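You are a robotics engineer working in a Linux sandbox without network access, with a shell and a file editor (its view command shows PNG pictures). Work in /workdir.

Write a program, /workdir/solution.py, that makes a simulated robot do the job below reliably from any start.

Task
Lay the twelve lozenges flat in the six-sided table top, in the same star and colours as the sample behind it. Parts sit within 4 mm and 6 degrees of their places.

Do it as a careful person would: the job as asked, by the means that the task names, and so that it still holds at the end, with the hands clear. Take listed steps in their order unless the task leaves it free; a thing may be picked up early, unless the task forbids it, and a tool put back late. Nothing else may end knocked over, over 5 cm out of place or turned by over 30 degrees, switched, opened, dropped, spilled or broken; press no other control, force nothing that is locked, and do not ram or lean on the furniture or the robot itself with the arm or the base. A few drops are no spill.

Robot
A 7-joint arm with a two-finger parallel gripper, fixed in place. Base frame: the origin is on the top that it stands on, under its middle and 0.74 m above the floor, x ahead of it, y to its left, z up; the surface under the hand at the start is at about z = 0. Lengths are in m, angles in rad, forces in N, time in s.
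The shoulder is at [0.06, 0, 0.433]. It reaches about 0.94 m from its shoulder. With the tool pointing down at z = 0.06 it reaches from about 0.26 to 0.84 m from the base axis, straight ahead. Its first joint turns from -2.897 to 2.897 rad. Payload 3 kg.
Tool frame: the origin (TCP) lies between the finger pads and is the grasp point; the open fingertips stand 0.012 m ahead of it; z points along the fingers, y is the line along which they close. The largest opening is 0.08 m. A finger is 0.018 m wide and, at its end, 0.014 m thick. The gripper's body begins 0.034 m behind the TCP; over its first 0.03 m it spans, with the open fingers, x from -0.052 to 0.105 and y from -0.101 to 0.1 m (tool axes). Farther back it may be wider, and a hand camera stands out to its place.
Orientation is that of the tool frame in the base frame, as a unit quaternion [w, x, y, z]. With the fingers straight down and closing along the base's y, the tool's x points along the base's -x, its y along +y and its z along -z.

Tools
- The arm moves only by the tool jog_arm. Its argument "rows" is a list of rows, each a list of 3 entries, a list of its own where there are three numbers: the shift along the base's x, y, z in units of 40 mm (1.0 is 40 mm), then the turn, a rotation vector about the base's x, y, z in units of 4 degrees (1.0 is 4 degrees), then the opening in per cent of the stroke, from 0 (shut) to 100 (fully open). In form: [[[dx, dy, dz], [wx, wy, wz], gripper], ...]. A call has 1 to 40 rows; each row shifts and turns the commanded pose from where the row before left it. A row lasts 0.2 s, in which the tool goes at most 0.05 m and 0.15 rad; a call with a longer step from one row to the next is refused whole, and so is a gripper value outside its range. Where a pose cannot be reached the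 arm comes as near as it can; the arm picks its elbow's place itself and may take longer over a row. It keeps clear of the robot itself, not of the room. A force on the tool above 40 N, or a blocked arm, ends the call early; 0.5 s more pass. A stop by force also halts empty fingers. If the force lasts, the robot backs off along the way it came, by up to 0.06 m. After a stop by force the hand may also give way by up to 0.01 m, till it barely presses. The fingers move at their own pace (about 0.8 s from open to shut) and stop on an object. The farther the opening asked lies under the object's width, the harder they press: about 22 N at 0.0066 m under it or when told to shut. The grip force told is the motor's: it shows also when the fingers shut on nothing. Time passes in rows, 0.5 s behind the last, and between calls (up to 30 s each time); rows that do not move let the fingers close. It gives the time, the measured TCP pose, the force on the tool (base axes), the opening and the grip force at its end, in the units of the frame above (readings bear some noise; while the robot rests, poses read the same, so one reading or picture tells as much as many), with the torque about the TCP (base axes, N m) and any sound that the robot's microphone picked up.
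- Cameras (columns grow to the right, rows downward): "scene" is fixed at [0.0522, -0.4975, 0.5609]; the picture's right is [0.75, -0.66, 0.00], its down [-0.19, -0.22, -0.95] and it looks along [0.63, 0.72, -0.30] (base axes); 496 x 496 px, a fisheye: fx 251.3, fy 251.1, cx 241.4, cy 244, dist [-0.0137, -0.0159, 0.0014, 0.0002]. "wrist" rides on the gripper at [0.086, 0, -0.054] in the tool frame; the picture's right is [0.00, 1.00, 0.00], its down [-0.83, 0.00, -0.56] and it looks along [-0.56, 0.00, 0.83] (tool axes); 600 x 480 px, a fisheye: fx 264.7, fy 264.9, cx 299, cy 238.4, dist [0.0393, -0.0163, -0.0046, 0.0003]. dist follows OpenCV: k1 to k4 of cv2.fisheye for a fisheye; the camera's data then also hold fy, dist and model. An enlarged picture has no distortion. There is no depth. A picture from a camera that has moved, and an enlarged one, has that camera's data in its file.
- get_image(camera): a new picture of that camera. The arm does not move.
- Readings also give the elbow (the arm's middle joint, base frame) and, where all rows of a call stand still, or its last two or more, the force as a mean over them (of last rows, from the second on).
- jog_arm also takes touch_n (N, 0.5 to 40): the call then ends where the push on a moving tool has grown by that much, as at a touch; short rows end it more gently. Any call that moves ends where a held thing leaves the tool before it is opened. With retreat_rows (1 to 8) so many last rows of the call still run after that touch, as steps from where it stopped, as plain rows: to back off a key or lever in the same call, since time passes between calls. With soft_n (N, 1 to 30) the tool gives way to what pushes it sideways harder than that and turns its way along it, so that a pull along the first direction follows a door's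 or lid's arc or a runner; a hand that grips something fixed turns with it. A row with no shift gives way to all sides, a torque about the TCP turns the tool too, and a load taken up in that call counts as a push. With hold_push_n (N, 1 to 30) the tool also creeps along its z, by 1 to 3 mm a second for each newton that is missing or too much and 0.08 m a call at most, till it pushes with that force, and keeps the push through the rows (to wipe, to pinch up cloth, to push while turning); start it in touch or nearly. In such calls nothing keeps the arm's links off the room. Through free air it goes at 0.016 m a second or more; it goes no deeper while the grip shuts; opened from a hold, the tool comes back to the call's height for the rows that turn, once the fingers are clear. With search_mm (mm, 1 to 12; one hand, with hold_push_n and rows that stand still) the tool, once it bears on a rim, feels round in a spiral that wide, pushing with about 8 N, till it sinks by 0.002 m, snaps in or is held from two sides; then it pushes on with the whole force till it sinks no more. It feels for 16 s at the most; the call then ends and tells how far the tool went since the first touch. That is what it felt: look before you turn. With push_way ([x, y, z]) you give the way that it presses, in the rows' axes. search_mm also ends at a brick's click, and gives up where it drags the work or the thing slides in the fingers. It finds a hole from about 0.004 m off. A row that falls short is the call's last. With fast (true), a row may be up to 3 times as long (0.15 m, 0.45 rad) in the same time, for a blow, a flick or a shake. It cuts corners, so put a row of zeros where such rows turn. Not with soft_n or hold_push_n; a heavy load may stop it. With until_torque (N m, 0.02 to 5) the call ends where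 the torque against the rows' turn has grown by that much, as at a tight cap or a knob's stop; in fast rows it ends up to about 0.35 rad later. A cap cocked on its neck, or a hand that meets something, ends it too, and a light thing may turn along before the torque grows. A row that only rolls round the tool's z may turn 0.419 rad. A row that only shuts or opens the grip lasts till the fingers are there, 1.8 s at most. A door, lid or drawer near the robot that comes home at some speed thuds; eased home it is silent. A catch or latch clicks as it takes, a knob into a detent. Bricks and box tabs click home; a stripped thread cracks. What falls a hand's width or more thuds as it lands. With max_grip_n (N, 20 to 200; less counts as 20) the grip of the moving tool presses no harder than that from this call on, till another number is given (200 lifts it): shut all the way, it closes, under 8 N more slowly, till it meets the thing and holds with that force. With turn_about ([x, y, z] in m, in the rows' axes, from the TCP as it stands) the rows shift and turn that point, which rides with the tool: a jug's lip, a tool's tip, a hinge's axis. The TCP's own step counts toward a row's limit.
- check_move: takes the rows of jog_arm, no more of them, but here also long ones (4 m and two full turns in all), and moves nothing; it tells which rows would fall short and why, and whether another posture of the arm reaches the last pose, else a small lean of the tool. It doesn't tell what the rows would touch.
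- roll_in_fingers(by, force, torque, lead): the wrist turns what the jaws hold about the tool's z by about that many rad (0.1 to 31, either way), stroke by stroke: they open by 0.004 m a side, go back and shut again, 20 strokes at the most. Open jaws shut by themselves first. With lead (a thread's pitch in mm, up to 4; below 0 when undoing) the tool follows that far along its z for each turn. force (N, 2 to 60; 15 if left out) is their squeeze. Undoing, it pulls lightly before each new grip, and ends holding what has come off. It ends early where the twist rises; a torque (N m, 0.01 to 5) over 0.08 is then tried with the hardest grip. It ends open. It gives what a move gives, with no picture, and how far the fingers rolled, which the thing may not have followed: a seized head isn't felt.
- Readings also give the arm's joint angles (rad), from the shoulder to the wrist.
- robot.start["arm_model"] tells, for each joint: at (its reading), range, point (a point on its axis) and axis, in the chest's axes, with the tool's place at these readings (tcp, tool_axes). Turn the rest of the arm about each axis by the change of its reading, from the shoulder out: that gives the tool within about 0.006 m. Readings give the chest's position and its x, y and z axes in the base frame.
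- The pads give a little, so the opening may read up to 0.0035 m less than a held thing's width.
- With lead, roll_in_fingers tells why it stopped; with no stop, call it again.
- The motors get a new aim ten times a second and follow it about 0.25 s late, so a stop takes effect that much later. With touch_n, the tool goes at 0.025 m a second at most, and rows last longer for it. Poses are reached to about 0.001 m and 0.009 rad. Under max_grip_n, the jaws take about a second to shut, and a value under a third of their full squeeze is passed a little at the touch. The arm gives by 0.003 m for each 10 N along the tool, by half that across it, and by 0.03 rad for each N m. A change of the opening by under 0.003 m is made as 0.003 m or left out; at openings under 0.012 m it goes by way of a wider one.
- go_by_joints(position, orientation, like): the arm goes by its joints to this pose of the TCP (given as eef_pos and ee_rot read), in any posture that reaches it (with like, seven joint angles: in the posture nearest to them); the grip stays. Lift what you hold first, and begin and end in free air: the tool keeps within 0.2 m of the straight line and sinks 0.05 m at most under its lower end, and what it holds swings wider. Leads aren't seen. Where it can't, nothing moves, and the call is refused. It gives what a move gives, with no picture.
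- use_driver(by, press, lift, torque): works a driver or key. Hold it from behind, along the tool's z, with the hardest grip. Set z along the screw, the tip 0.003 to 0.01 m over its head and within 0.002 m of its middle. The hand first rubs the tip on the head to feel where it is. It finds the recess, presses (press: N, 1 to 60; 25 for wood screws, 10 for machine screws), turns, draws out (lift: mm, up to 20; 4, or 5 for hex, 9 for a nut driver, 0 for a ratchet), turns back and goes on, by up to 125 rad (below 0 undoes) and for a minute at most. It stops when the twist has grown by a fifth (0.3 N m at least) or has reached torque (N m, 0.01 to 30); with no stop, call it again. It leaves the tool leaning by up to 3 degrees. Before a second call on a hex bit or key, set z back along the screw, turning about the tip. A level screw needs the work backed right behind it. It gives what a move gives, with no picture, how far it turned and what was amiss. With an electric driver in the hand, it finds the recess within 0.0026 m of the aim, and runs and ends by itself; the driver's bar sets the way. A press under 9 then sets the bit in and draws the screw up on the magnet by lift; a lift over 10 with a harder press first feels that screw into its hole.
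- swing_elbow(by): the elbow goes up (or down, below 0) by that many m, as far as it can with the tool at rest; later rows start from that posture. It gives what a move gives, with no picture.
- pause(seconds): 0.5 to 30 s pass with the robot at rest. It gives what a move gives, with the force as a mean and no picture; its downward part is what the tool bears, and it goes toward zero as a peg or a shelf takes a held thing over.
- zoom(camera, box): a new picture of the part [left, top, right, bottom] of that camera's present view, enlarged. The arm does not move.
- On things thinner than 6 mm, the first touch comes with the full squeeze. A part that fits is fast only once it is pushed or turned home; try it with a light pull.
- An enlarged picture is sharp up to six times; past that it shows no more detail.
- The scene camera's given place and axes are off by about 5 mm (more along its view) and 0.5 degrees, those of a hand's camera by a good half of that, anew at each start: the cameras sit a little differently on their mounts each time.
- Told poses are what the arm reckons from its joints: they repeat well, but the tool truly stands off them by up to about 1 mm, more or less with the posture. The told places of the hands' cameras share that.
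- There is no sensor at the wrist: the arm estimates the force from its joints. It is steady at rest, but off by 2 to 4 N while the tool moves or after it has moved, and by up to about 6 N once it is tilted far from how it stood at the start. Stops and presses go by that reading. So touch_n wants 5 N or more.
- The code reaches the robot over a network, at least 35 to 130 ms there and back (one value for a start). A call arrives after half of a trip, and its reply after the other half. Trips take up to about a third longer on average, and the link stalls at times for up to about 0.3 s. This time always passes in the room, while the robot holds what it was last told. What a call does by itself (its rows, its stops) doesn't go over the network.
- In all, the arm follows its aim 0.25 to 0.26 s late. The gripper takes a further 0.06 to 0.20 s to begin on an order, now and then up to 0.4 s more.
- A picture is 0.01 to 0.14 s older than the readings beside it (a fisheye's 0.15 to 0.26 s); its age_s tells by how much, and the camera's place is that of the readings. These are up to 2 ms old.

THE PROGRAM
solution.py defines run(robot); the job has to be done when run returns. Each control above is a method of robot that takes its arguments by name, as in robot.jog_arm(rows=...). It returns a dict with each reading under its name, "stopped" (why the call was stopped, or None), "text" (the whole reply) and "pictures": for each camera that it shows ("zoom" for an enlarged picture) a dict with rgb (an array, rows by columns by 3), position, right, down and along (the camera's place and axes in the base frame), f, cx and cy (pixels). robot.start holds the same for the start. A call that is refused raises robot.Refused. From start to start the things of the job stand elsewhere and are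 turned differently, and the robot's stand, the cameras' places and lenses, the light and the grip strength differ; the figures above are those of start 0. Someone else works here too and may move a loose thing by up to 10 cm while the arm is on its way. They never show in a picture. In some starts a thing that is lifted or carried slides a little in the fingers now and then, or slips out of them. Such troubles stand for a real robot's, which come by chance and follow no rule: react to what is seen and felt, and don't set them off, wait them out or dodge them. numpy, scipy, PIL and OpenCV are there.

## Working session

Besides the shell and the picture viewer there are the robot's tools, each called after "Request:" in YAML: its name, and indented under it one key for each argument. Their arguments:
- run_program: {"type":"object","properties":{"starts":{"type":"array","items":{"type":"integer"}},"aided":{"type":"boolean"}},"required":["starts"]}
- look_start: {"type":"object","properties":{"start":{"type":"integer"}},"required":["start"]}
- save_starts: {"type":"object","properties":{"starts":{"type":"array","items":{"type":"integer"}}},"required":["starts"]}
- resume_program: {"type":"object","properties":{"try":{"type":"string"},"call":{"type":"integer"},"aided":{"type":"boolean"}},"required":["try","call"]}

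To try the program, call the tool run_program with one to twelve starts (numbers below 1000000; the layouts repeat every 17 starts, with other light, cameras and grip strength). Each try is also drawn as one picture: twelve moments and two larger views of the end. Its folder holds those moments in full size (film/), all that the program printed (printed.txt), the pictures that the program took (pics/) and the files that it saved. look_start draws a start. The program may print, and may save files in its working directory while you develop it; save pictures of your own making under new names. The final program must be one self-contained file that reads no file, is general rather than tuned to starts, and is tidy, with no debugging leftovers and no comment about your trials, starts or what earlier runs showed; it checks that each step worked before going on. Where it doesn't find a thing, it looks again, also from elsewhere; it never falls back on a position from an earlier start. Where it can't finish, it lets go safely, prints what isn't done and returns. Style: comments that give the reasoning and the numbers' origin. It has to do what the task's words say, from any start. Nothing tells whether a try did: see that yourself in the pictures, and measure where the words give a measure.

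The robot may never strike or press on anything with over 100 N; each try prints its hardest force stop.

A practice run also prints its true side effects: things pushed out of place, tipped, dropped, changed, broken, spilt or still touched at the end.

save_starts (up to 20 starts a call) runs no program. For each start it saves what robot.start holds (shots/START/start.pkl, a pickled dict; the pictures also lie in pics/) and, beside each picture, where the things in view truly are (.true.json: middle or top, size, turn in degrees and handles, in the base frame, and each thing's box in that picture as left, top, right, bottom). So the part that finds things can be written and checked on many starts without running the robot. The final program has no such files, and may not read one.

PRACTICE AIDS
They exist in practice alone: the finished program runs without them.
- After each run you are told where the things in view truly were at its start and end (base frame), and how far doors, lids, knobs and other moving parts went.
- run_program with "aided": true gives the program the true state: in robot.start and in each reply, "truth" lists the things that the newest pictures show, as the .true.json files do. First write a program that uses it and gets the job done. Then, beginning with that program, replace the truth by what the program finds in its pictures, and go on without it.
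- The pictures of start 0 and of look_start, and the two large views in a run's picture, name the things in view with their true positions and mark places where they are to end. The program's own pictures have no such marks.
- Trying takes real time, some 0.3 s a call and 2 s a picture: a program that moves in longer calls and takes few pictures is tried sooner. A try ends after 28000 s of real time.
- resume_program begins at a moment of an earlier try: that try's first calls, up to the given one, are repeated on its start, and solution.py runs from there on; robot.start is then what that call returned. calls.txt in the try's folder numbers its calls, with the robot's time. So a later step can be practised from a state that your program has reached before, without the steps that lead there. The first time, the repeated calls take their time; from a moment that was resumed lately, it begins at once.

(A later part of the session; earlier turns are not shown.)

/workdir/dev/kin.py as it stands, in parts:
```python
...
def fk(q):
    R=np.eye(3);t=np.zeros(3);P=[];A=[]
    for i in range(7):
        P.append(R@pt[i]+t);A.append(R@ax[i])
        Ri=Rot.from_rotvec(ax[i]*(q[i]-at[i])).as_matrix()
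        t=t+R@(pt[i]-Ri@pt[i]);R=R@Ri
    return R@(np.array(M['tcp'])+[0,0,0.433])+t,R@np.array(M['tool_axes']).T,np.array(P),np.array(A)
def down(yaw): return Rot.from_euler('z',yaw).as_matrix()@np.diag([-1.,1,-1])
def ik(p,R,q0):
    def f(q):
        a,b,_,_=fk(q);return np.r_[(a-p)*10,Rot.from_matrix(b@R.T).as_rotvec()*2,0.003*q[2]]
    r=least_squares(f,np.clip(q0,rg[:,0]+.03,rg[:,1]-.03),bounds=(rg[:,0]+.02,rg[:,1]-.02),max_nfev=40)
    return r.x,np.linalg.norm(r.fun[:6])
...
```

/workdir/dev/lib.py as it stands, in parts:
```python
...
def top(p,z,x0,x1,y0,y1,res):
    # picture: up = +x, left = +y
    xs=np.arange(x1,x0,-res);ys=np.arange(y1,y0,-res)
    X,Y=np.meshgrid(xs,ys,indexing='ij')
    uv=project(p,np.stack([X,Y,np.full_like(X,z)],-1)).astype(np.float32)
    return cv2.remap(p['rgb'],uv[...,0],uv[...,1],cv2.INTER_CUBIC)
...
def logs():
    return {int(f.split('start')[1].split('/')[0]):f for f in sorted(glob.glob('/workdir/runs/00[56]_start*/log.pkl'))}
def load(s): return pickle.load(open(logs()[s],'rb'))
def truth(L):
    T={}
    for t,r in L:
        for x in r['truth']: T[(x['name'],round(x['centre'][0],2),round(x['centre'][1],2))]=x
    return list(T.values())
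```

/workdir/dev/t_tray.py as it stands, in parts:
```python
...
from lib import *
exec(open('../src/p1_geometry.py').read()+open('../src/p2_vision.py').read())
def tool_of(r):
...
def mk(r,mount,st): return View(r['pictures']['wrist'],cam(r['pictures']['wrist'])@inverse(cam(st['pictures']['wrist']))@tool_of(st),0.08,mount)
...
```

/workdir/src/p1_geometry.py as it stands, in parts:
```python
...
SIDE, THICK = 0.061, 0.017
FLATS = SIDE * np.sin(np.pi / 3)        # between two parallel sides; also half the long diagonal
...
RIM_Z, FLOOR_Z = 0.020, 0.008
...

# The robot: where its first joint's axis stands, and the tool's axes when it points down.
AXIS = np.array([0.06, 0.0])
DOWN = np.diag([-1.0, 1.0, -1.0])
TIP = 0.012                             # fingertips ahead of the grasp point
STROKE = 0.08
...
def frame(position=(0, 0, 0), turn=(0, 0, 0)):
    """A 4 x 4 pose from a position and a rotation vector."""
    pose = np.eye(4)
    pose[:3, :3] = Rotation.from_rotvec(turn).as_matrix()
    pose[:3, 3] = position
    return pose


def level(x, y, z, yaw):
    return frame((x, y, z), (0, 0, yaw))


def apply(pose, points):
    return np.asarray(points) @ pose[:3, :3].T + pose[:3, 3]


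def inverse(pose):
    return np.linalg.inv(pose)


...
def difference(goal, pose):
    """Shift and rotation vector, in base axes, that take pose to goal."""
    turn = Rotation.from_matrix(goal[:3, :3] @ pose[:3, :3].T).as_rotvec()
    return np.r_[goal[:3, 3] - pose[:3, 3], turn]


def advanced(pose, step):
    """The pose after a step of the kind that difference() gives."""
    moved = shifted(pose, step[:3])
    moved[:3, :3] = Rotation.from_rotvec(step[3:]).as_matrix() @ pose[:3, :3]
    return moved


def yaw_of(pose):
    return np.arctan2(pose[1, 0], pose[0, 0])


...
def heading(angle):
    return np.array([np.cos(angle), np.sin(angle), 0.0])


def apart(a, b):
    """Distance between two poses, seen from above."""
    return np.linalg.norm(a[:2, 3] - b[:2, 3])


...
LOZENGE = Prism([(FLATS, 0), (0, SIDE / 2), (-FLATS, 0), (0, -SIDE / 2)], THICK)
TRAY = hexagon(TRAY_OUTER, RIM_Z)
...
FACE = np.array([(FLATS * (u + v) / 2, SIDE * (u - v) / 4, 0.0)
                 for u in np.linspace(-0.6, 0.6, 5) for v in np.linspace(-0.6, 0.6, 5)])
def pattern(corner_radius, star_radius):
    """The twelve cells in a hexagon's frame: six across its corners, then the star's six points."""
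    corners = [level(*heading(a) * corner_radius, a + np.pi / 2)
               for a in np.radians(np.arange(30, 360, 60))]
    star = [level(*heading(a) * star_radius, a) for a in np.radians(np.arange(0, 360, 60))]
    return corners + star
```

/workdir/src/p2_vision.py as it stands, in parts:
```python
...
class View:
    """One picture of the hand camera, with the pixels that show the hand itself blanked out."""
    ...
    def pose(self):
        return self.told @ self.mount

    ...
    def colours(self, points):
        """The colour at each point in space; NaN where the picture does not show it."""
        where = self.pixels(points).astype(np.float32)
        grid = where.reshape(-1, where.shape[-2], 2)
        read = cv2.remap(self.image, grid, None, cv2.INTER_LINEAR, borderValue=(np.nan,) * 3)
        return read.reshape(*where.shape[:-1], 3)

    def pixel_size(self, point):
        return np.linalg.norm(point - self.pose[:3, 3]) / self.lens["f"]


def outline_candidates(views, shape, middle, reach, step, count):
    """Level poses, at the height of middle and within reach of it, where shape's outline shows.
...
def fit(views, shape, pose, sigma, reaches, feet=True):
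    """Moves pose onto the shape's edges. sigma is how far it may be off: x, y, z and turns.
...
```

View /tmp/v/a.png

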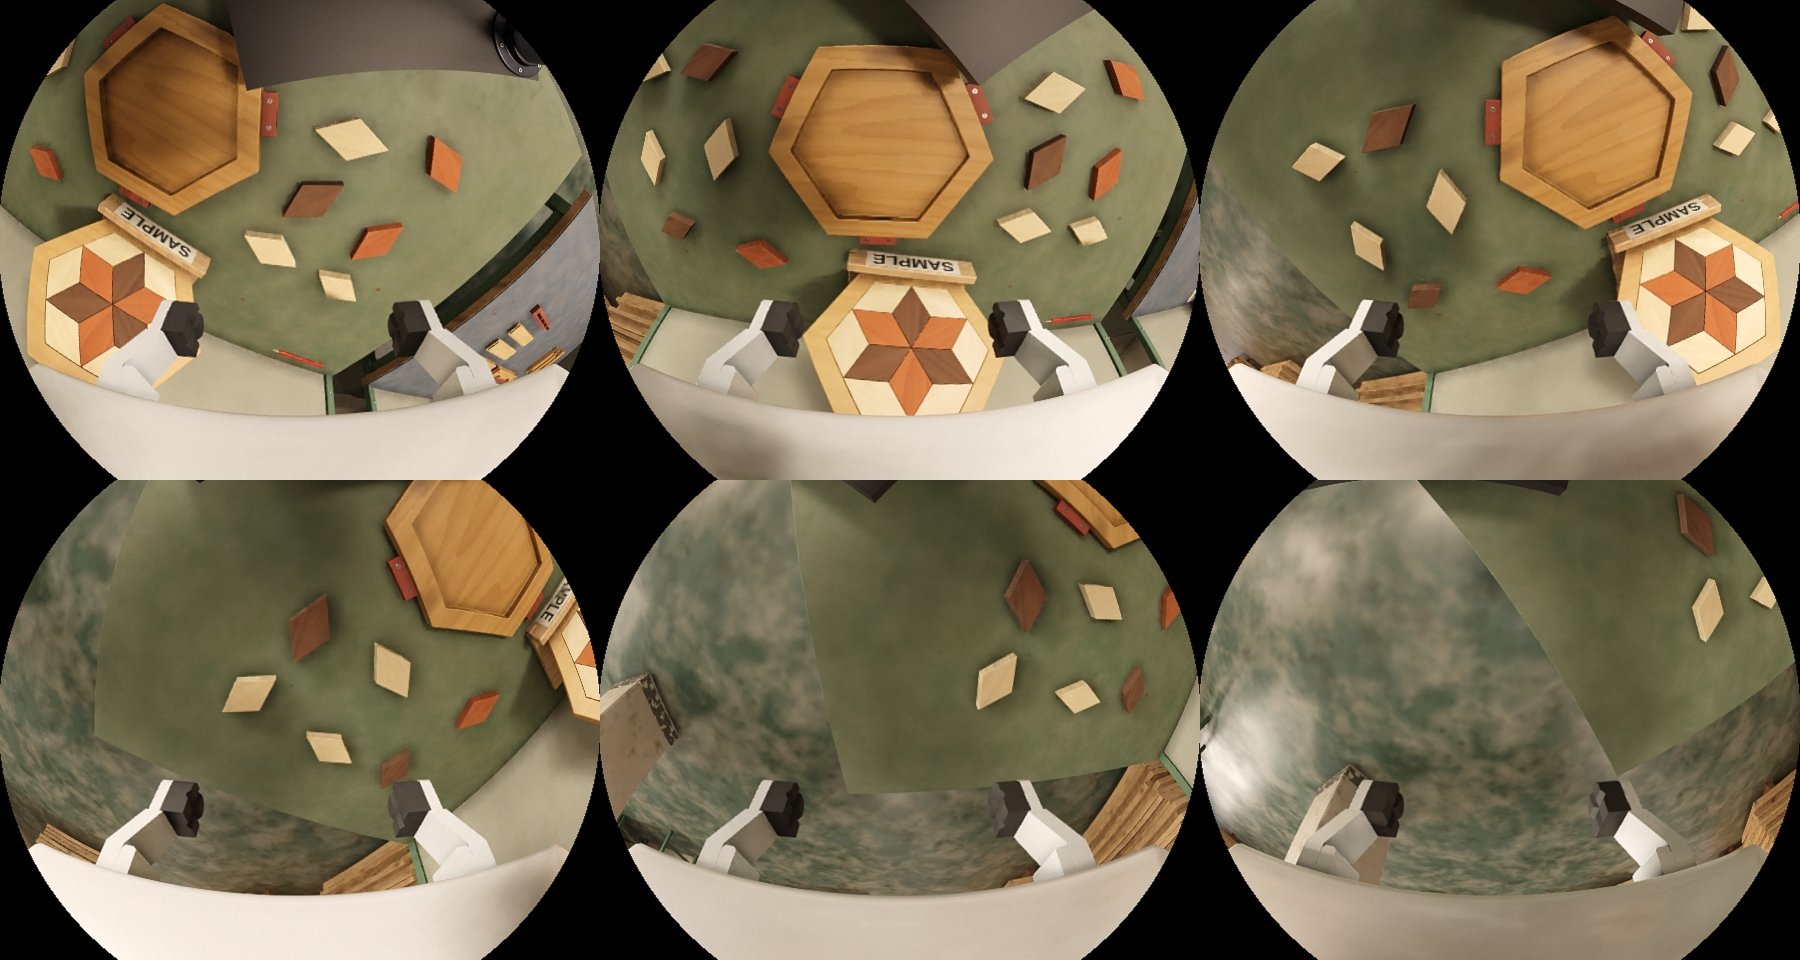

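View /tmp/v/b.png

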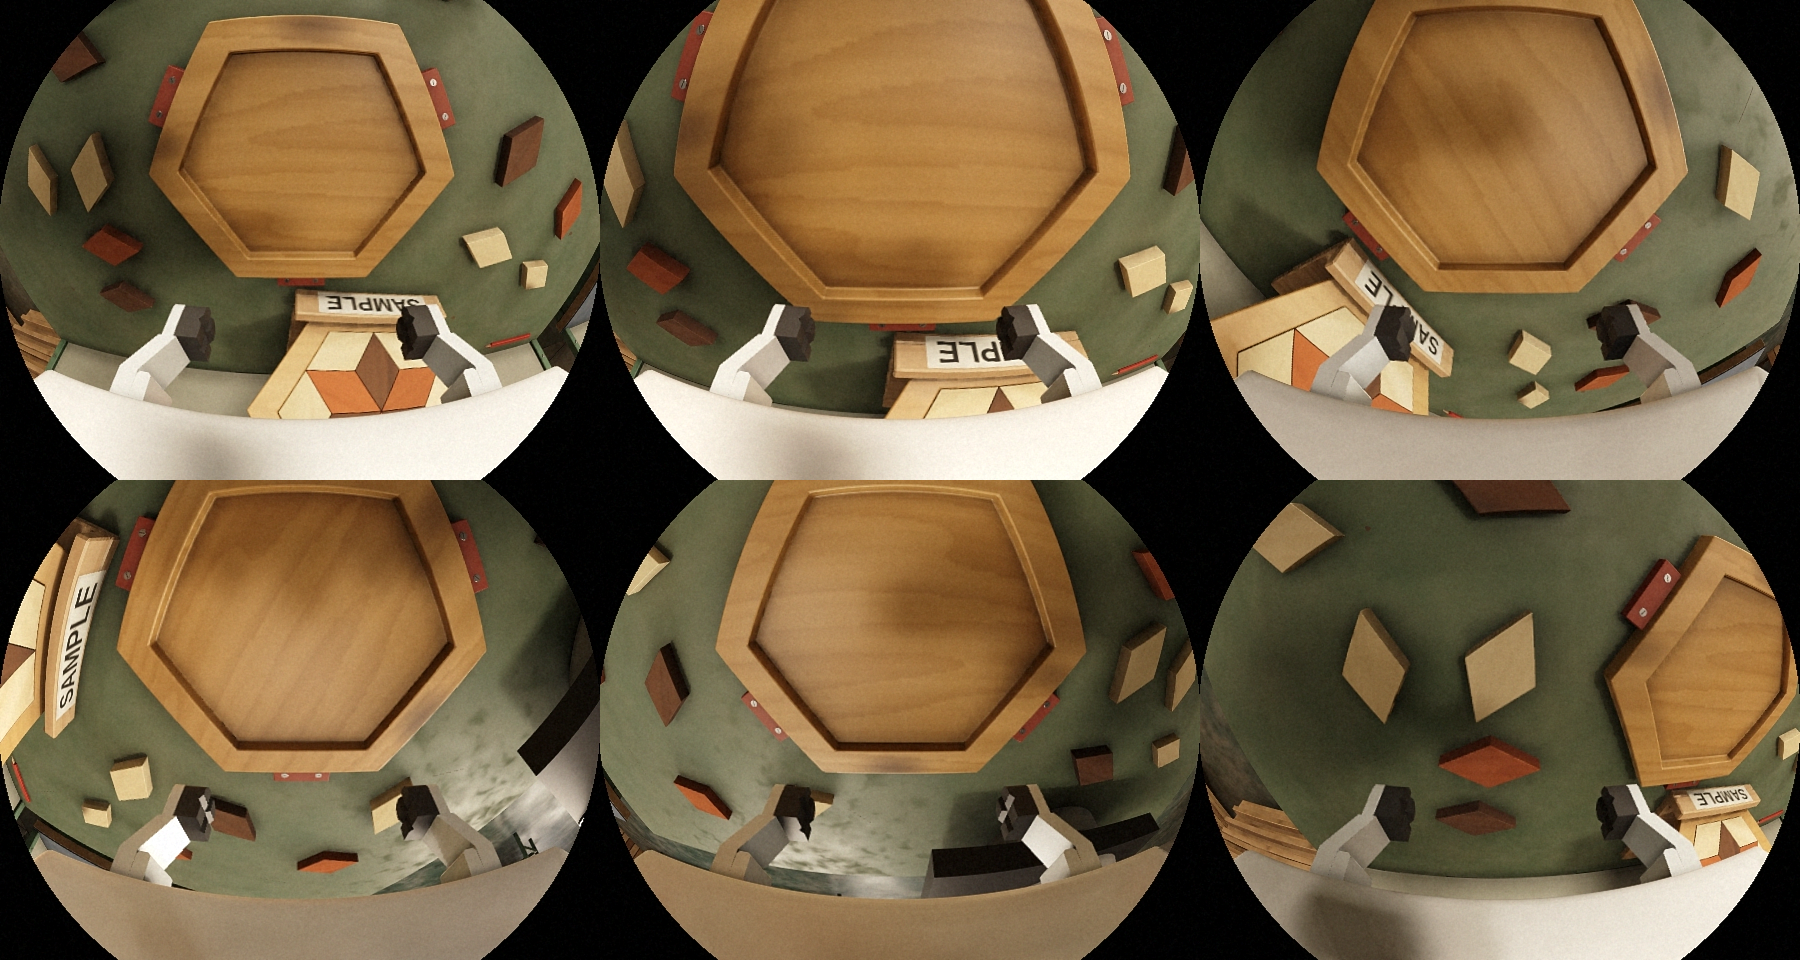

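```bash
cd /workdir/dev && cat > t_loz.py <<'E'
from t_tray import *
cal=pickle.load(open('cal.pkl','rb'))
def face(views,pose):
    c=[];w=[]
    for v in views:
        x=v.colours(apply(pose,FACE))
        if np.isfinite(x).all(): c.append(np.median(x,0));w.append(v.pixel_size(pose[:3,3])**-2)
    return np.average(c,0,w) if c else np.full(3,np.nan)
for s in (map(int,sys.argv[1:]) if sys.argv[1:] else logs()):
    L=load(s);tray,mount=cal[s];V=[mk(r,mount,L[0][1]) for t,r in L[1:7]]
    T=[t for t in truth(L) if 'loz' in t['name']]
    t0=time.time()
    C=outline_candidates(V,LOZENGE,np.array([*tray[:2,3],THICK]),0.62,0.004,40)
    t1=time.time()
    res=[]
    for c in C:
        p,sup=fit(V,LOZENGE,c,[.01,.01,.001,.003,.003,.2],[.007,.004,.002])
        d=[np.linalg.norm(p[:2,3]-t['centre'][:2]) for t in T];k=np.argmin(d)
        dy=(np.degrees(yaw_of(p))-T[k]['yaw']+90)%180-90
        res.append((d[k]<.006 and abs(dy)<6,k,d[k],dy,sup,face(V,p),p))
    good=[r for r in res if r[0]]
    print(s,len(T),len({r[1] for r in good}),'last rank',max(i for i,r in enumerate(res) if r[0]),'minsup',np.round(np.min([r[4] for r in good],0),2),'maxerr %.1f %.1f'%(max(r[2] for r in good)*1000,max(abs(r[3]) for r in good)),
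      'false',[(np.round(r[4],2).tolist(),round(r[2],3).item()) for r in sorted([r for r in res if not r[0]],key=lambda r:-sum(r[4]))[:3]],'%.1f %.1f'%(t1-t0,time.time()-t1))
    for n in ('maple','cherry','walnut'):
        a=np.array([r[5] for r in good if n in T[r[1]]['name']]);print('      ',n,np.round(a.min(0),2),np.round(a.max(0),2))
E
python t_loz.py
```

```text
10 12 12 last rank 19 minsup [0.36 0.76] maxerr 3.6 1.0 false [([0.35, 0.51], 0.208), ([0.24, 0.5], 0.146), ([0.23, 0.51], 0.155)] 2.9 0.9
       maple [5.25 0.64 1.35] [6.13 1.37 2.  ]
       cherry [3.61 3.53 2.37] [4.67 3.91 2.7 ]
       walnut [3.21 2.25 1.52] [4.03 2.43 1.78]
11 12 12 last rank 16 minsup [0.77 0.89] maxerr 3.3 0.8 false [([0.4, 0.49], 0.132), ([0.4, 0.45], 0.156), ([0.29, 0.55], 0.156)] 3.0 1.0
       maple [5.   0.64 1.8 ] [6.01 1.18 2.22]
       cherry [3.25 3.58 2.23] [4.34 3.62 2.77]
       walnut [2.63 1.88 1.4 ] [3.79 2.09 1.84]
17 12 12 last rank 18 minsup [0.8  0.95] maxerr 3.6 1.3 false [([0.28, 0.62], 0.128), ([0.39, 0.5], 0.159), ([0.19, 0.63], 0.13)] 3.2 1.0
       maple [5.24 0.45 1.22] [5.98 0.94 2.13]
       cherry [4.08 2.88 2.62] [4.61 3.26 2.74]
       walnut [3.02 1.86 1.64] [4.06 1.95 1.87]
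18 12 12 last rank 20 minsup [0.52 0.88] maxerr 1.9 1.0 false [([0.4, 0.55], 0.272), ([0.26, 0.61], 0.158), ([0.35, 0.52], 0.249)] 3.2 0.9
       maple [4.92 0.47 1.28] [5.98 0.9  1.89]
       cherry [3.25 3.15 2.17] [4.43 3.35 2.61]
       walnut [2.85 1.83 1.39] [3.88 1.97 1.7 ]
19 12 12 last rank 17 minsup [0.47 0.81] maxerr 3.4 2.3 false [([0.25, 0.56], 0.156), ([0.33, 0.43], 0.187), ([0.26, 0.49], 0.136)] 3.2 0.9
       maple [5.02 0.23 1.58] [6.29 1.33 2.14]
       cherry [3.77 3.55 2.49] [4.86 3.92 2.89]
       walnut [3.31 2.22 1.66] [4.19 2.36 1.91]
20 12 12 last rank 16 minsup [0.66 0.88] maxerr 3.0 0.8 false [([0.47, 0.53], 0.177), ([0.31, 0.56], 0.21), ([0.24, 0.58], 0.158)] 3.2 1.0
       maple [5.02 0.58 1.61] [5.99 1.01 2.13]
       cherry [3.31 3.18 2.38] [4.61 3.4  2.99]
       walnut [2.72 1.91 1.56] [3.97 2.1  2.04]
21 12 12 last rank 19 minsup [0.66 0.81] maxerr 2.3 0.9 false [([0.46, 0.65], 0.231), ([0.44, 0.48], 0.2), ([0.28, 0.6], 0.137)] 3.2 0.9
       maple [4.62 0.73 1.59] [5.65 1.37 2.17]
       cherry [3.09 3.5  2.19] [4.25 3.71 2.63]
       walnut [2.74 2.18 1.5 ] [3.6  2.21 1.71]
22 12 12 last rank 24 minsup [0.69 0.85] maxerr 4.6 0.9 false [([0.34, 0.52], 0.28), ([0.25, 0.53], 0.141), ([0.2, 0.56], 0.15)] 3.2 1.0
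       maple [4.74 0.5  1.68] [5.66 1.02 2.23]
       cherry [3.41 3.09 2.4 ] [4.37 3.32 2.74]
       walnut [3.16 1.83 1.65] [3.67 1.96 1.81]
23 12 12 last rank 27 minsup [0.5  0.88] maxerr 3.0 1.1 false [([0.42, 0.58], 0.252), ([0.39, 0.6], 0.259), ([0.44, 0.53], 0.25)] 3.2 1.0
       maple [4.59 0.5  1.36] [5.6  0.88 1.65]
       cherry [3.12 3.1  1.92] [4.24 3.26 2.51]
       walnut [2.12 1.44 1.06] [3.62 1.89 1.61]
7 12 12 last rank 16 minsup [0.75 0.93] maxerr 2.8 0.9 false [([0.4, 0.65], 0.255), ([0.35, 0.51], 0.238), ([0.39, 0.46], 0.17)] 3.2 1.0
       maple [4.68 0.38 0.99] [5.42 0.72 1.58]
       cherry [3.05 2.63 2.03] [4.26 3.07 2.48]
       walnut [2.79 1.73 1.39] [3.67 1.84 1.64]
8 12 12 last rank 17 minsup [0.68 0.92] maxerr 2.8 0.9 false [([0.45, 0.53], 0.27), ([0.37, 0.53], 0.239), ([0.25, 0.54], 0.143)] 3.3 1.0
       maple [5.15 0.86 1.66] [6.04 1.65 2.37]
       cherry [3.5  3.76 2.69] [4.74 4.09 3.06]
       walnut [2.7  2.53 1.79] [4.08 2.69 2.14]
9 12 12 last rank 17 minsup [0.75 0.94] maxerr 2.7 1.0 false [([0.24, 0.59], 0.136), ([0.25, 0.56], 0.143), ([0.2, 0.61], 0.152)] 3.2 1.0
       maple [5.27 0.59 1.5 ] [6.   0.91 1.67]
       cherry [3.46 3.3  2.08] [4.58 3.54 2.6 ]
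       walnut [2.51 1.56 1.01] [3.86 2.03 1.62]
12 12 12 last rank 22 minsup [0.37 0.83] maxerr 3.2 0.6 false [([0.4, 0.5], 0.221), ([0.37, 0.44], 0.154), ([0.2, 0.55], 0.18)] 3.2 1.0
       maple [5.1  0.69 1.47] [5.9  1.4  2.31]
       cherry [3.33 3.3  2.34] [4.5  3.82 2.68]
       walnut [2.69 2.23 1.53] [3.9  2.27 1.83]
13 12 12 last rank 21 minsup [0.73 0.92] maxerr 4.4 1.0 false [([0.28, 0.57], 0.138), ([0.2, 0.58], 0.135), ([0.28, 0.49], 0.147)] 3.2 1.0
       maple [4.86 0.6  1.47] [6.02 1.34 2.33]
       cherry [3.43 3.3  2.43] [4.59 3.77 2.82]
       walnut [3.19 2.18 1.69] [3.99 2.24 1.91]
14 12 12 last rank 16 minsup [0.54 0.88] maxerr 4.3 0.9 false [([0.39, 0.56], 0.202), ([0.34, 0.58], 0.233), ([0.35, 0.55], 0.221)] 3.1 0.9
       maple [5.11 0.86 1.78] [5.82 1.26 2.13]
       cherry [3.67 3.46 2.61] [4.43 3.73 2.87]
       walnut [3.15 2.14 1.7 ] [3.79 2.33 1.97]
15 12 12 last rank 17 minsup [0.63 0.88] maxerr 3.2 1.0 false [([0.49, 0.54], 0.253), ([0.29, 0.57], 0.139), ([0.35, 0.49], 0.229)] 3.1 1.0
       maple [4.63 0.67 1.69] [5.65 1.11 2.07]
       cherry [2.92 3.31 2.06] [4.23 3.43 2.71]
       walnut [2.36 1.67 1.26] [3.62 1.98 1.79]
16 12 12 last rank 16 minsup [0.76 0.91] maxerr 2.9 1.2 false [([0.42, 0.56], 0.278), ([0.29, 0.52], 0.141), ([0.22, 0.57], 0.127)] 3.4 1.0
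       maple [4.84 0.69 1.63] [5.8  1.16 2.17]
       cherry [3.33 3.24 2.39] [4.43 3.6  2.83]
       walnut [2.94 1.96 1.53] [3.83 2.16 1.92]
```

```bash
cd /workdir && cat > src/p3_finding.py <<'E'


# ---------------------------------------------------------------- finding things

def face_colour(views, pose):
    """A lozenge's colour and how uneven it is, from the views that show most of its top."""
    reads, weights = [], []
    for view in views:
        colours = view.colours(apply(pose, FACE))
        colours = colours[np.isfinite(colours).all(axis=1)]
        if len(colours) > 0.7 * len(FACE):
            middle = np.median(colours, axis=0)
            reads.append([*middle, np.linalg.norm(colours - middle, axis=1).mean()])
            weights.append(view.pixel_size(pose[:3, 3]) ** -2)
    mean = np.average(reads, axis=0, weights=weights) if reads else np.full(4, np.inf)
    return mean[:3], mean[3]


def find_tray(views):
    """The tray's pose, up to a sixth of a turn, or None."""
    seeds = outline_candidates(views, TRAY, np.array([0.3, 0, RIM_Z]), 0.75, 0.005, 4)
    fits = [fit(views, TRAY, seed, [0.02, 0.02, 0.002, 0.005, 0.005, 0.1], [0.012, 0.006])
            for seed in seeds]
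    pose, (_, support) = max(fits, key=lambda found: found[1][1], default=(None, (0, 0)))
    return pose if support > 0.45 else None


def find_sample(views, tray):
    """The pose of the sample's face, with x up along it, or None.

    It is looked for behind each side of the tray that faces away from the robot. No colours are
    assumed: the right pose is the one where each cell is of one colour and its neighbours differ.
    """
    cells = pattern(1.5 * SIDE, FLATS)
    spots = np.array([apply(cell, 0.62 * np.vstack([LOZENGE.starts, FACE[12]])) for cell in cells])
    first, second = np.array([pair for pair in itertools.combinations(range(12), 2)
                              if apart(cells[pair[0]], cells[pair[1]]) < 1.05 * SIDE]).T
    upright = frame(turn=(0, SAMPLE_LEAN - np.pi / 2, 0))

    def best(stands):
        points = np.array([apply(stand @ upright, spots) for stand in stands])
        merit = np.zeros(len(stands))
        for view in views:
            colours = view.colours(points.reshape(len(stands), -1, 3)).reshape(points.shape)
            mean = colours.mean(axis=2)
            uneven = np.linalg.norm(colours - mean[:, :, None], axis=3).mean(axis=2)
            contrast = np.linalg.norm(mean[:, first] - mean[:, second], axis=2)
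            merit += np.nansum(np.tanh(contrast) - np.tanh(uneven[:, first] + uneven[:, second]),
                               axis=1)
        return stands[np.argmax(merit)], merit.max()

    outward = tray[:3, 3] - (*AXIS, 0)
    sides = [level(*tray[:2, 3], SAMPLE_Z, yaw) for yaw in yaw_of(tray) + np.arange(6) * np.pi / 3
             if heading(yaw) @ outward > 0]
    offsets = [level(x, y, 0, yaw) for x in np.arange(0.17, 0.37, 0.015)
               for y in np.arange(-0.2, 0.2, 0.012) for yaw in np.radians(np.arange(-24, 25, 8))]
    stand, _ = max((best([side @ offset for offset in offsets]) for side in sides),
                   key=lambda found: found[1])
    stand, merit = best([stand @ level(0.004 * x, 0.003 * y, 0, 0.03 * yaw)
                         for x, y, yaw in itertools.product(range(-4, 5), repeat=3)])
    # One clear view of the whole pattern gives about 0.6 for each of its 18 joints.
    return stand @ upright if merit > 9 else None
E
python - <<'E'
p='/workdir/src/p1_geometry.py'
s=open(p).read()
s=s.replace('''# The robot: where''','''# The sample leans back on a stand; this is the height of its pattern's middle.
SAMPLE_Z, SAMPLE_LEAN = 0.1535, np.radians(14.5)

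# The robot: where''')
open(p,'w').write(s)
E
cd dev && sed -i "s#exec(open('../src/p1_geometry.py').read()+open('../src/p2_vision.py').read())#exec(''.join(open(f).read() for f in sorted(glob.glob('/workdir/src/p*.py'))))#" t_tray.py && cat > t_sample.py <<'E'
from t_tray import *
src=open('../src/p3_finding.py').read().replace("return stand @ upright if merit > 9 else None","return stand@upright,merit");exec(src)
cal=pickle.load(open('cal.pkl','rb'))
for s in logs():
    L=load(s);mount=np.eye(4);V=[mk(r,mount,L[0][1]) for t,r in L[1:7]];tray=cal[s][0]
    t0=time.time();P,m=find_sample(V,tray)
    T=[t for t in truth(L) if t['name']=='sample'][0]
    S=level(*T['centre'][:2],0,np.radians(T['yaw']+90))
    yaw=np.degrees(np.arctan2(-P[0,1],P[1,1]))
    cols=np.array([face_colour(V,P@c)[0] for c in pattern(1.5*SIDE,FLATS)])
    print(s,'%.1f'%m,np.round(apply(inverse(S),P[:3,3])*1000),round(yaw-T['yaw']-90,1),'%.1fs'%(time.time()-t0),np.round(cols[:,1],1),np.round(cols[[0,6,7]],1).tolist())
E
python t_sample.py
```

```text
10 20.3 [-35.  -2. 154.] -4.3 0.5s [0.1 0.  0.4 0.7 0.7 inf 3.5 2.4 3.4 2.4 3.5 2.4] [[6.4, 0.1, 1.0], [4.9, 3.5, 2.8], [4.2, 2.4, 1.7]]
11 23.9 [-41.   0. 154.] -3.0 0.4s [0.5 0.4 0.4 0.4 0.3 0.  3.4 2.2 3.4 2.3 3.4 2.3] [[6.0, 0.5, 1.3], [4.5, 3.4, 2.9], [3.9, 2.2, 1.9]]
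17 15.2 [-33.   3. 154.] -0.0 0.4s [inf 0.4 0.4 0.5 0.4 inf 2.8 2.1 2.9 2.1 2.9 2.2] [[inf, inf, inf], [4.8, 2.8, 3.1], [4.4, 2.1, 2.2]]
18 22.0 [-36.   2. 154.] 1.9 0.4s [0.4 0.3 0.4 0.5 0.5 0.3 3.1 1.9 2.9 1.9 3.2 2. ] [[6.2, 0.4, 1.0], [4.3, 3.1, 2.6], [3.8, 1.9, 1.6]]
19 14.4 [-42.  -4. 154.] -2.3 0.4s [ inf  0.2  0.2  0.3  0.3 -0.   2.8  2.3  2.9  2.3  2.7  2.4] [[inf, inf, inf], [5.0, 2.8, 2.8], [4.4, 2.3, 1.8]]
20 27.8 [-40.   4. 154.] 1.6 0.4s [0.4 0.4 0.4 0.5 0.5 0.4 3.  1.9 2.9 2.  2.9 2. ] [[6.1, 0.4, 1.0], [4.6, 3.0, 2.9], [4.0, 1.9, 1.9]]
21 16.6 [-38.  -5. 154.] -2.2 0.4s [0.8 0.7 0.8 0.9 0.9 0.8 3.7 2.4 3.6 2.4 3.7 2.5] [[5.7, 0.8, 1.7], [4.1, 3.7, 2.9], [3.6, 2.4, 1.9]]
22 27.0 [-39.  -6. 154.] 2.6 0.4s [0.5 0.4 0.5 0.7 0.6 0.6 3.4 2.  3.3 2.1 3.5 2.1] [[5.8, 0.5, 1.6], [4.0, 3.4, 2.9], [3.6, 2.0, 1.9]]
23 23.3 [-32.   1. 154.] -0.7 0.4s [0.3 0.3 0.3 0.4 0.4 inf 3.  1.8 2.9 1.8 3.  1.8] [[5.6, 0.3, 0.9], [4.3, 3.0, 2.3], [3.8, 1.8, 1.3]]
7 22.3 [-38.   4. 154.] -4.1 0.4s [0.2 0.2 0.3 0.4 0.4 0.2 2.7 1.7 2.5 1.8 2.6 1.7] [[5.5, 0.2, 0.6], [4.2, 2.7, 2.3], [3.7, 1.7, 1.4]]
8 21.7 [-38.   3. 154.] -2.6 0.4s [0.4 0.8 1.  1.2 1.1 inf 3.9 2.9 3.7 2.9 3.9 3. ] [[6.2, 0.4, 1.7], [4.6, 3.9, 3.4], [4.2, 2.9, 2.3]]
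9 20.4 [-43.   4. 154.] -1.9 0.4s [0.6 0.3 0.5 0.8 0.6 inf 3.7 2.  3.4 2.  3.6 2. ] [[6.1, 0.6, 1.5], [4.1, 3.7, 2.4], [3.7, 2.0, 1.3]]
12 22.7 [-37.   3. 154.] -2.6 0.4s [inf 0.5 0.8 0.9 0.9 0.9 3.6 2.5 3.5 2.5 3.8 2.5] [[inf, inf, inf], [4.5, 3.6, 3.0], [3.9, 2.5, 2.0]]
13 21.1 [-37.  -5. 154.] -4.2 0.4s [inf 0.5 0.6 0.9 0.9 0.8 3.8 2.4 3.6 2.5 3.9 2.6] [[inf, inf, inf], [4.5, 3.8, 3.1], [3.9, 2.4, 2.1]]
14 25.8 [-48.  -8. 154.] 0.8 0.4s [0.7 0.6 0.7 0.8 0.8 0.8 3.5 2.3 3.3 2.4 3.5 2.3] [[6.1, 0.7, 1.3], [4.5, 3.5, 2.9], [4.0, 2.3, 1.9]]
15 22.7 [-34.  -1. 154.] -2.7 0.4s [0.5 0.5 0.5 0.6 0.6 0.6 3.1 1.9 3.1 2.  3.3 2. ] [[5.9, 0.5, 1.3], [4.4, 3.1, 2.7], [3.9, 1.9, 1.7]]
16 22.2 [-38.   6. 154.] -4.1 0.4s [0.5 0.3 0.5 0.6 0.6 inf 3.  2.1 3.1 2.1 3.1 2.1] [[5.8, 0.5, 1.0], [4.5, 3.0, 2.8], [3.9, 2.1, 1.8]]
```

```bash
cd /workdir && cat > src/p4_arm.py <<'E'


# ---------------------------------------------------------------- the arm

def polar(pose):
    """A tool pose as (radius, bearing, height, roll, lean x, lean y) about the first joint's axis.

    Paths that are straight in these numbers go round the base, and since the roll is counted
    within the last joint's range, they never wind that joint past its ends.
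    """
    x, y = pose[:2, 3] - AXIS
    bearing = np.arctan2(y, x)
    turn = Rotation.from_matrix(pose[:3, :3] @ DOWN)
    yaw = 2 * np.arctan2(*turn.as_quat()[2:])
    lean = (Rotation.from_rotvec((0, 0, -yaw)) * turn).as_rotvec()
    roll = (yaw - bearing - ROLL_MIDDLE + np.pi) % (2 * np.pi) + ROLL_MIDDLE - np.pi
    return np.array([np.hypot(x, y), bearing, pose[2, 3], roll, *lean[:2]])


def from_polar(radius, bearing, height, roll=0.0, lean_x=0.0, lean_y=0.0):
    pose = level(*(AXIS + radius * heading(bearing)[:2]), height, bearing + roll)
    pose = pose @ frame(turn=(lean_x, lean_y, 0))
    pose[:3, :3] = pose[:3, :3] @ DOWN
    return pose


def path(poses, length=0.045, angle=0.135):
    """The steps from the first pose through the others; by default just under a row's limits."""
    steps = []
    for a, b in itertools.pairwise(map(polar, poses)):
        change = b - a
        way = np.linalg.norm([change[0], change[1] * max(a[0], b[0]), change[2]])
        yaw = abs(change[1] + change[3])
        turn = np.hypot(yaw, np.hypot(*change[4:])) + 0.15 * min(yaw, np.hypot(*change[4:]))
        count = int(np.ceil(max(way / length, turn / angle) - 1e-3))
        steps += [from_polar(*(a + change * (k + 1) / count)) for k in range(count)]
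    return steps


class Arm:
    """Moves the tool to poses in the base frame and takes pictures with the hand camera."""

    def __init__(self, robot):
        self.robot = robot
        self.mount = np.eye(4)
        self._read(robot.start)
        self.aim = self.pose
        self.opening = self.width

    def _read(self, reply):
        w, *xyz = reply["ee_rot"]
        self.pose = frame(reply["eef_pos"], Rotation.from_quat([*xyz, w]).as_rotvec())
        self.width = reply["width"]

    def _rows(self, steps):
        changes = [difference(b, a) for a, b in itertools.pairwise([self.aim, *steps])]
        return [[(change[:3] / 0.04).tolist(), (np.degrees(change[3:]) / 4).tolist(),
                 float(np.clip(100 * self.opening / STROKE, 0, 100))] for change in changes]

    def _jog(self, steps, **guard):
        """Runs the steps; false if they were stopped or fell short."""
        for first in range(0, len(steps), 40):
            part = steps[first:first + 40]
            reply = self.robot.jog_arm(rows=self._rows(part), **guard)
            self._read(reply)
            miss = difference(self.pose, part[-1])
            if reply["stopped"] or np.linalg.norm(miss[:3]) > 0.006 or abs(miss[3:]).max() > 0.04:
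                self.aim = self.pose
                return False
            # Rows count from the commanded pose, which is not told. Friction leaves the tool a
            # little short of it, so the reckoning is drawn only half way to each reading.
            self.aim = advanced(part[-1], miss / 2)
        return True

    def move(self, *poses):
        """Through free air at full speed. A still row lets the arm settle for a picture."""
        return self._jog(path([self.aim, *poses]) + [poses[-1]])

    def feel(self, *poses, force=7.0):
        """Slowly, ending at a touch; the arm's force reading is off by up to 4 N on the move."""
        return self._jog(path([self.aim, *poses], 0.004, 0.03) + [poses[-1]], touch_n=force)

    def grip(self, opening):
        self.opening = opening
        self._jog([self.aim] * 3)

    def reaches(self, *poses):
        rows = self._rows(path([self.aim, *poses], 0.2, 0.6))
        return not rows or "would fall short" not in self.robot.check_move(rows=rows)

    def look(self):
        picture = self.robot.get_image(camera="wrist")["pictures"]["wrist"]
        return View(picture, self.pose, self.width, self.mount)
E
python - <<'E'
p='/workdir/src/p1_geometry.py'
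s=open(p).read()
s=s.replace('''TIP = 0.012 ''','''ROLL_MIDDLE = np.radians(45)            # the last joint turns 164 degrees to either side of this
TIP = 0.012 ''')
open(p,'w').write(s)
E
cat > dev/e_drag.py <<'E'

def run(robot):
    last={}
    jog=robot.jog_arm
    class R:
        start=robot.start
        def jog_arm(s,**k):
            r=robot.jog_arm(**k);last['r']=r;return r
        def __getattr__(s,n): return getattr(robot,n)
    arm=Arm(R())
    def truth(p):
        r=robot.get_image(camera='wrist')
        t=min([t for t in r['truth'] if 'loz' in t['name']],key=lambda t:np.hypot(*(np.array(t['centre'][:2])-p[:2])))
        print('   truth',t['centre'],t['yaw'],t['tilt']);return t
    def say(n,ok): r=last['r'];print(n,ok,r['eef_pos'],r['contact_force'],r['width'],r['stopped'])
    def tool(x,y,z,yaw,pitch=0):
        T=level(x,y,z,np.radians(yaw))@frame(turn=(0,np.radians(pitch),0));T[:3,:3]=T[:3,:3]@DOWN;return T
    arm.move(tool(.46,.036,.09,21));t=truth(np.array([.46,.036]))
    arm.grip(0);say('shut',1)
    say('down',arm.feel(tool(.46,.036,.02,21)))
    z=arm.pose[2,3]
    say('press',arm.move(tool(.46,.036,z-0.001,21)))
    say('drag',arm._jog(path([arm.aim,tool(.46,.006,z-.001,21)],.004)))
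    arm.move(tool(.46,.006,.09,21));t=truth(np.array([.46,.006]))
    c=np.array(t['centre']);y=t['yaw']-30
    arm.grip(.07);arm.move(tool(*c[:2],.06,y));say('g',arm.feel(tool(*c[:2],.023,y)));arm.grip(0);say('grip',1)
    arm.move(tool(*c[:2],.09,y))
    tray=np.array([.286,.216,0]);d=heading(np.radians(195))
    # reach options for the corner
    for yaw in (75,135,255,315):
        out=[]
        for off in (0,.01,.02,.03,.04,.05):
            p=tray+d*(.094-off)
            ok=[pt for pt in (0,12,-12,25,-25) if arm.reaches(tool(*(tray+d*.02)[:2],.09,yaw),tool(*p[:2],.034,yaw,pt))]
            out.append((off,ok))
        print(yaw,out)
    p=tray+d*.03
    say('carry',arm.move(tool(*p[:2],.09,75)));say('lower',arm.feel(tool(*p[:2],.0335,75)));arm.grip(.062)
    arm.move(tool(*p[:2],.09,75));t=truth(p);arm.grip(0)
    p=np.array(t['centre'])-d*.01
    say('turn',arm.move(tool(*p[:2],.09,195)))
    say('down',arm.feel(tool(*p[:2],.02,195)));z=arm.pose[2,3]
    say('press',arm.move(tool(*p[:2],z-0.001,195)))
    q=p+d*.066
    say('drag',arm._jog(path([arm.aim,tool(*q[:2],z-.001,195)],.004)))
    say('up',arm.move(tool(*q[:2],.06,195),tool(*p[:2],.09,195),tool(*tray[:2],.09,60)));t=truth(q);print('want',tray+d*.0947)
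E
cat src/p*.py dev/e_drag.py > solution.py; python -c "import solution"; python --version
```

```text
Python 3.13.15
```

Request:
run_program:
  starts: [14]
  aided: true

```text
start 14: the program ran to its end; ended at 65 s after 145 calls; force stops 0; side effects: none; picture: runs/007_start14/film.png
truly, at the start (base frame, m): maple lozenge middle [0.038, 0.306, 0.009], turned -23.0 degrees; maple lozenge middle [0.46, 0.036, 0.009], turned 21.0 degrees; maple lozenge middle [0.083, 0.578, 0.009], turned -53.0 degrees; maple lozenge middle [0.436, -0.188, 0.009], turned -74.0 degrees; maple lozenge middle [0.188, 0.469, 0.009], turned -49.0 degrees; maple lozenge middle [0.58, -0.09, 0.009], turned 37.0 degrees; walnut lozenge middle [0.106, 0.389, 0.009], turned 20.0 degrees; cherry lozenge middle [0.58, 0.199, 0.009], turned -59.0 degrees; walnut lozenge middle [0.365, -0.069, 0.009], turned -40.0 degrees; cherry lozenge middle [0.01, 0.484, 0.009], turned 30.0 degrees; walnut lozenge middle [0.677, 0.023, 0.009], turned -36.0 degrees; sample middle [0.446, 0.45, 0.144], turned -51.0 degrees; table top middle [0.286, 0.216, 0.01], turned -45.0 degrees
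truly, at the end (base frame, m): maple lozenge middle [0.038, 0.306, 0.009], turned -23.0 degrees; maple lozenge middle [0.228, 0.2, 0.017], turned 107.0 degrees; maple lozenge middle [0.083, 0.578, 0.009], turned -53.0 degrees; maple lozenge middle [0.436, -0.188, 0.009], turned -74.0 degrees; maple lozenge middle [0.188, 0.469, 0.009], turned -49.0 degrees; maple lozenge middle [0.58, -0.09, 0.009], turned 37.0 degrees; walnut lozenge middle [0.106, 0.389, 0.009], turned 20.0 degrees; cherry lozenge middle [0.58, 0.199, 0.009], turned -59.0 degrees; walnut lozenge middle [0.365, -0.069, 0.009], turned -40.0 degrees; cherry lozenge middle [0.01, 0.484, 0.009], turned 30.0 degrees; walnut lozenge middle [0.677, 0.023, 0.009], turned -36.0 degrees; table top middle [0.286, 0.216, 0.01], turned -45.0 degrees; sample middle [0.446, 0.45, 0.144], turned -51.0 degrees
   truth [0.46, 0.036, 0.009] 21.0 0
shut 1 [0.4604, 0.0359, 0.0903] [0.8, 0.1, -0.3] 0.0 None
down False [0.4603, 0.0361, 0.0291] [0.5, 0.1, 1.1] 0.0 stopped in row 18: the force on the tool changed by as much as was asked; the commanded pose now lies on the row's line, as far along as the tool got
press True [0.4602, 0.0358, 0.0292] [1.1, 0.3, 2.7] 0.0 None
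drag True [0.4605, 0.0066, 0.0293] [0.7, 1.6, 4.8] 0.0 None
   truth [0.459, 0.007, 0.009] 20.0 0
g True [0.459, 0.0067, 0.0227] [0.3, 1.2, 0.7] 0.0705 None
grip 1 [0.4592, 0.0064, 0.0227] [0.2, -0.5, 0.2] 0.0519 None
75 [(0, []), (0.01, []), (0.02, []), (0.03, [25]), (0.04, [12, 25]), (0.05, [12, 25])]
135 [(0, []), (0.01, []), (0.02, [-25]), (0.03, [-12, -25]), (0.04, [0, -12, -25]), (0.05, [0, 12, -12, -25])]
255 [(0, []), (0.01, []), (0.02, []), (0.03, [-25]), (0.04, [-12, -25]), (0.05, [-12, -25])]
315 [(0, []), (0.01, []), (0.02, [25]), (0.03, [12, 25]), (0.04, [0, 12, 25]), (0.05, [0, 12, -12, 25])]
carry True [0.2569, 0.208, 0.0904] [1.2, -1.3, -1.1] 0.0519 None
lower True [0.2575, 0.2086, 0.0331] [0.1, 0.5, -0.1] 0.0519 None
   truth [0.258, 0.208, 0.017] 105.0 0
turn True [0.2679, 0.2109, 0.0898] [0.0, 1.2, -0.4] 0.0 None
down False [0.2678, 0.2122, 0.0371] [-0.4, 0.5, 1.2] 0.0 stopped in row 16: the force on the tool changed by as much as was asked; the commanded pose now lies on the row's line, as far along as the tool got
press True [0.2682, 0.21, 0.0372] [0.4, 2.5, 3.6] 0.0 None
drag True [0.2041, 0.1933, 0.0372] [2.6, 1.4, 3.2] 0.0 None
up True [0.2858, 0.2157, 0.0896] [-0.9, -0.8, 0.1] 0.0 None
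   truth [0.228, 0.2, 0.017] 107.0 0
want [0.19452682 0.19148984 0.        ]
```

```bash
cd /workdir/dev && cat > t_reach.py <<'E'
from kin import *
print(np.round(fk(np.zeros(7))[2],4),np.round(fk(np.zeros(7))[0],4))
for t in (0,6,12,20,30):
  out=[]
  for z in (0.023,0.04,0.06,0.09,0.12,0.16,0.2,0.3):
    R=Rot.from_euler('y',t,degrees=True).as_matrix()@down(0)
    lo,hi=0.0,0.35
    for i in range(8):
        m=(lo+hi)/2;q,e=ik(np.array([0.06+m,0,z]),R,[0,.7,0,2.8,0,-.3,0])
        if e<2e-3: hi=m;qq=q
        else: lo=m
    out.append('%.3f(j3 %.1f j4 %.2f j6 %.2f)'%(hi,qq[2],qq[3],qq[5]))
  print(t,*out)
for t in (0,6,12,20,30):
  out=[]
  for z in (0.023,0.06,0.09,0.15):
    R=Rot.from_euler('y',-t,degrees=True).as_matrix()@down(0)
    lo,hi=0.7,0.98
    for i in range(8):
        m=(lo+hi)/2;q,e=ik(np.array([0.06+m,0,z]),R,[0,1,0,.8,0,1.3,0])
        if e<2e-3: lo=m;qq=q
        else: hi=m
    out.append('%.3f(j4 %.2f)'%(lo,qq[3]))
  print(-t,*out)
E
python t_reach.py; sed -n 1,12p ../runs/007_start14/calls.txt | cut -c1-250
```

```text
[[ 0.06    0.      0.433 ]
 [ 0.06    0.      0.433 ]
 [ 0.06    0.      0.749 ]
 [ 0.1425 -0.      0.749 ]
 [ 0.0599 -0.      1.133 ]
 [ 0.0599 -0.      1.133 ]
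 [-0.028   0.      1.24  ]] [-0.028 -0.     1.34 ]
0 0.237(j3 -0.0 j4 2.92 j6 -0.56) 0.226(j3 -0.0 j4 2.98 j6 -0.56) 0.220(j3 -0.4 j4 3.02 j6 -0.55) 0.221(j3 -0.8 j4 3.02 j6 -0.55) 0.134(j3 0.4 j4 3.02 j6 0.16) 0.153(j3 -0.9 j4 3.02 j6 -0.10) 0.163(j3 1.1 j4 3.02 j6 -0.35) 0.260(j3 -1.1 j4 3.02 j6 1.37)
6 0.180(j3 -0.0 j4 3.00 j6 -0.56) 0.180(j3 -0.3 j4 3.02 j6 -0.55) 0.183(j3 -0.6 j4 3.02 j6 -0.55) 0.185(j3 -0.8 j4 3.02 j6 -0.56) 0.109(j3 0.0 j4 3.02 j6 0.08) 0.130(j3 -1.1 j4 3.02 j6 -0.19) 0.242(j3 1.6 j4 3.02 j6 1.40) 0.264(j3 -0.5 j4 3.02 j6 0.93)
12 0.138(j3 -0.3 j4 3.02 j6 -0.55) 0.142(j3 -0.5 j4 3.02 j6 -0.56) 0.146(j3 -0.7 j4 3.02 j6 -0.56) 0.057(j3 0.0 j4 3.02 j6 0.22) 0.187(j3 1.1 j4 3.02 j6 0.66) 0.212(j3 -1.7 j4 3.02 j6 1.17) 0.219(j3 -1.7 j4 3.02 j6 1.72) 0.201(j3 -1.2 j4 3.02 j6 1.86)
20 0.086(j3 -0.4 j4 3.02 j6 -0.55) 0.092(j3 -0.5 j4 3.02 j6 -0.56) 0.096(j3 -0.0 j4 2.91 j6 0.18) 0.015(j3 -0.1 j4 3.02 j6 0.19) 0.046(j3 -0.4 j4 3.02 j6 -0.06) 0.182(j3 -1.8 j4 3.02 j6 1.56) 0.187(j3 -1.7 j4 3.02 j6 1.82) 0.168(j3 -1.2 j4 3.02 j6 1.96)
30 0.019(j3 -0.4 j4 3.02 j6 -0.55) 0.001(j3 -0.1 j4 2.90 j6 0.31) 0.001(j3 -0.1 j4 2.97 j6 0.30) 0.100(j3 0.9 j4 3.02 j6 0.96) 0.124(j3 1.1 j4 3.02 j6 1.55) 0.141(j3 1.2 j4 3.02 j6 1.90) 0.146(j3 1.7 j4 3.02 j6 1.98) 0.131(j3 -1.3 j4 3.02 j6 2.05)
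0 0.778(j4 0.54) 0.787(j4 0.54) 0.794(j4 0.53) 0.803(j4 0.54)
-6 0.796(j4 0.47) 0.806(j4 0.54) 0.813(j4 0.56) 0.823(j4 0.56)
-12 0.812(j4 0.54) 0.823(j4 0.56) 0.830(j4 0.54) 0.841(j4 0.54)
-20 0.829(j4 0.54) 0.841(j4 0.56) 0.850(j4 0.54) 0.863(j4 0.48)
-30 0.844(j4 0.51) 0.859(j4 0.49) 0.868(j4 0.47) 0.884(j4 0.47)
1 2.6 s jog_arm
2 2.7 s get_image
3 4.5 s jog_arm
4 8.7 s jog_arm
5 9.7 s jog_arm
6 11.9 s jog_arm
7 13.1 s jog_arm
8 13.2 s get_image
9 15.0 s jog_arm
10 16.8 s jog_arm
11 19.6 s jog_arm
12 21.2 s jog_arm
```

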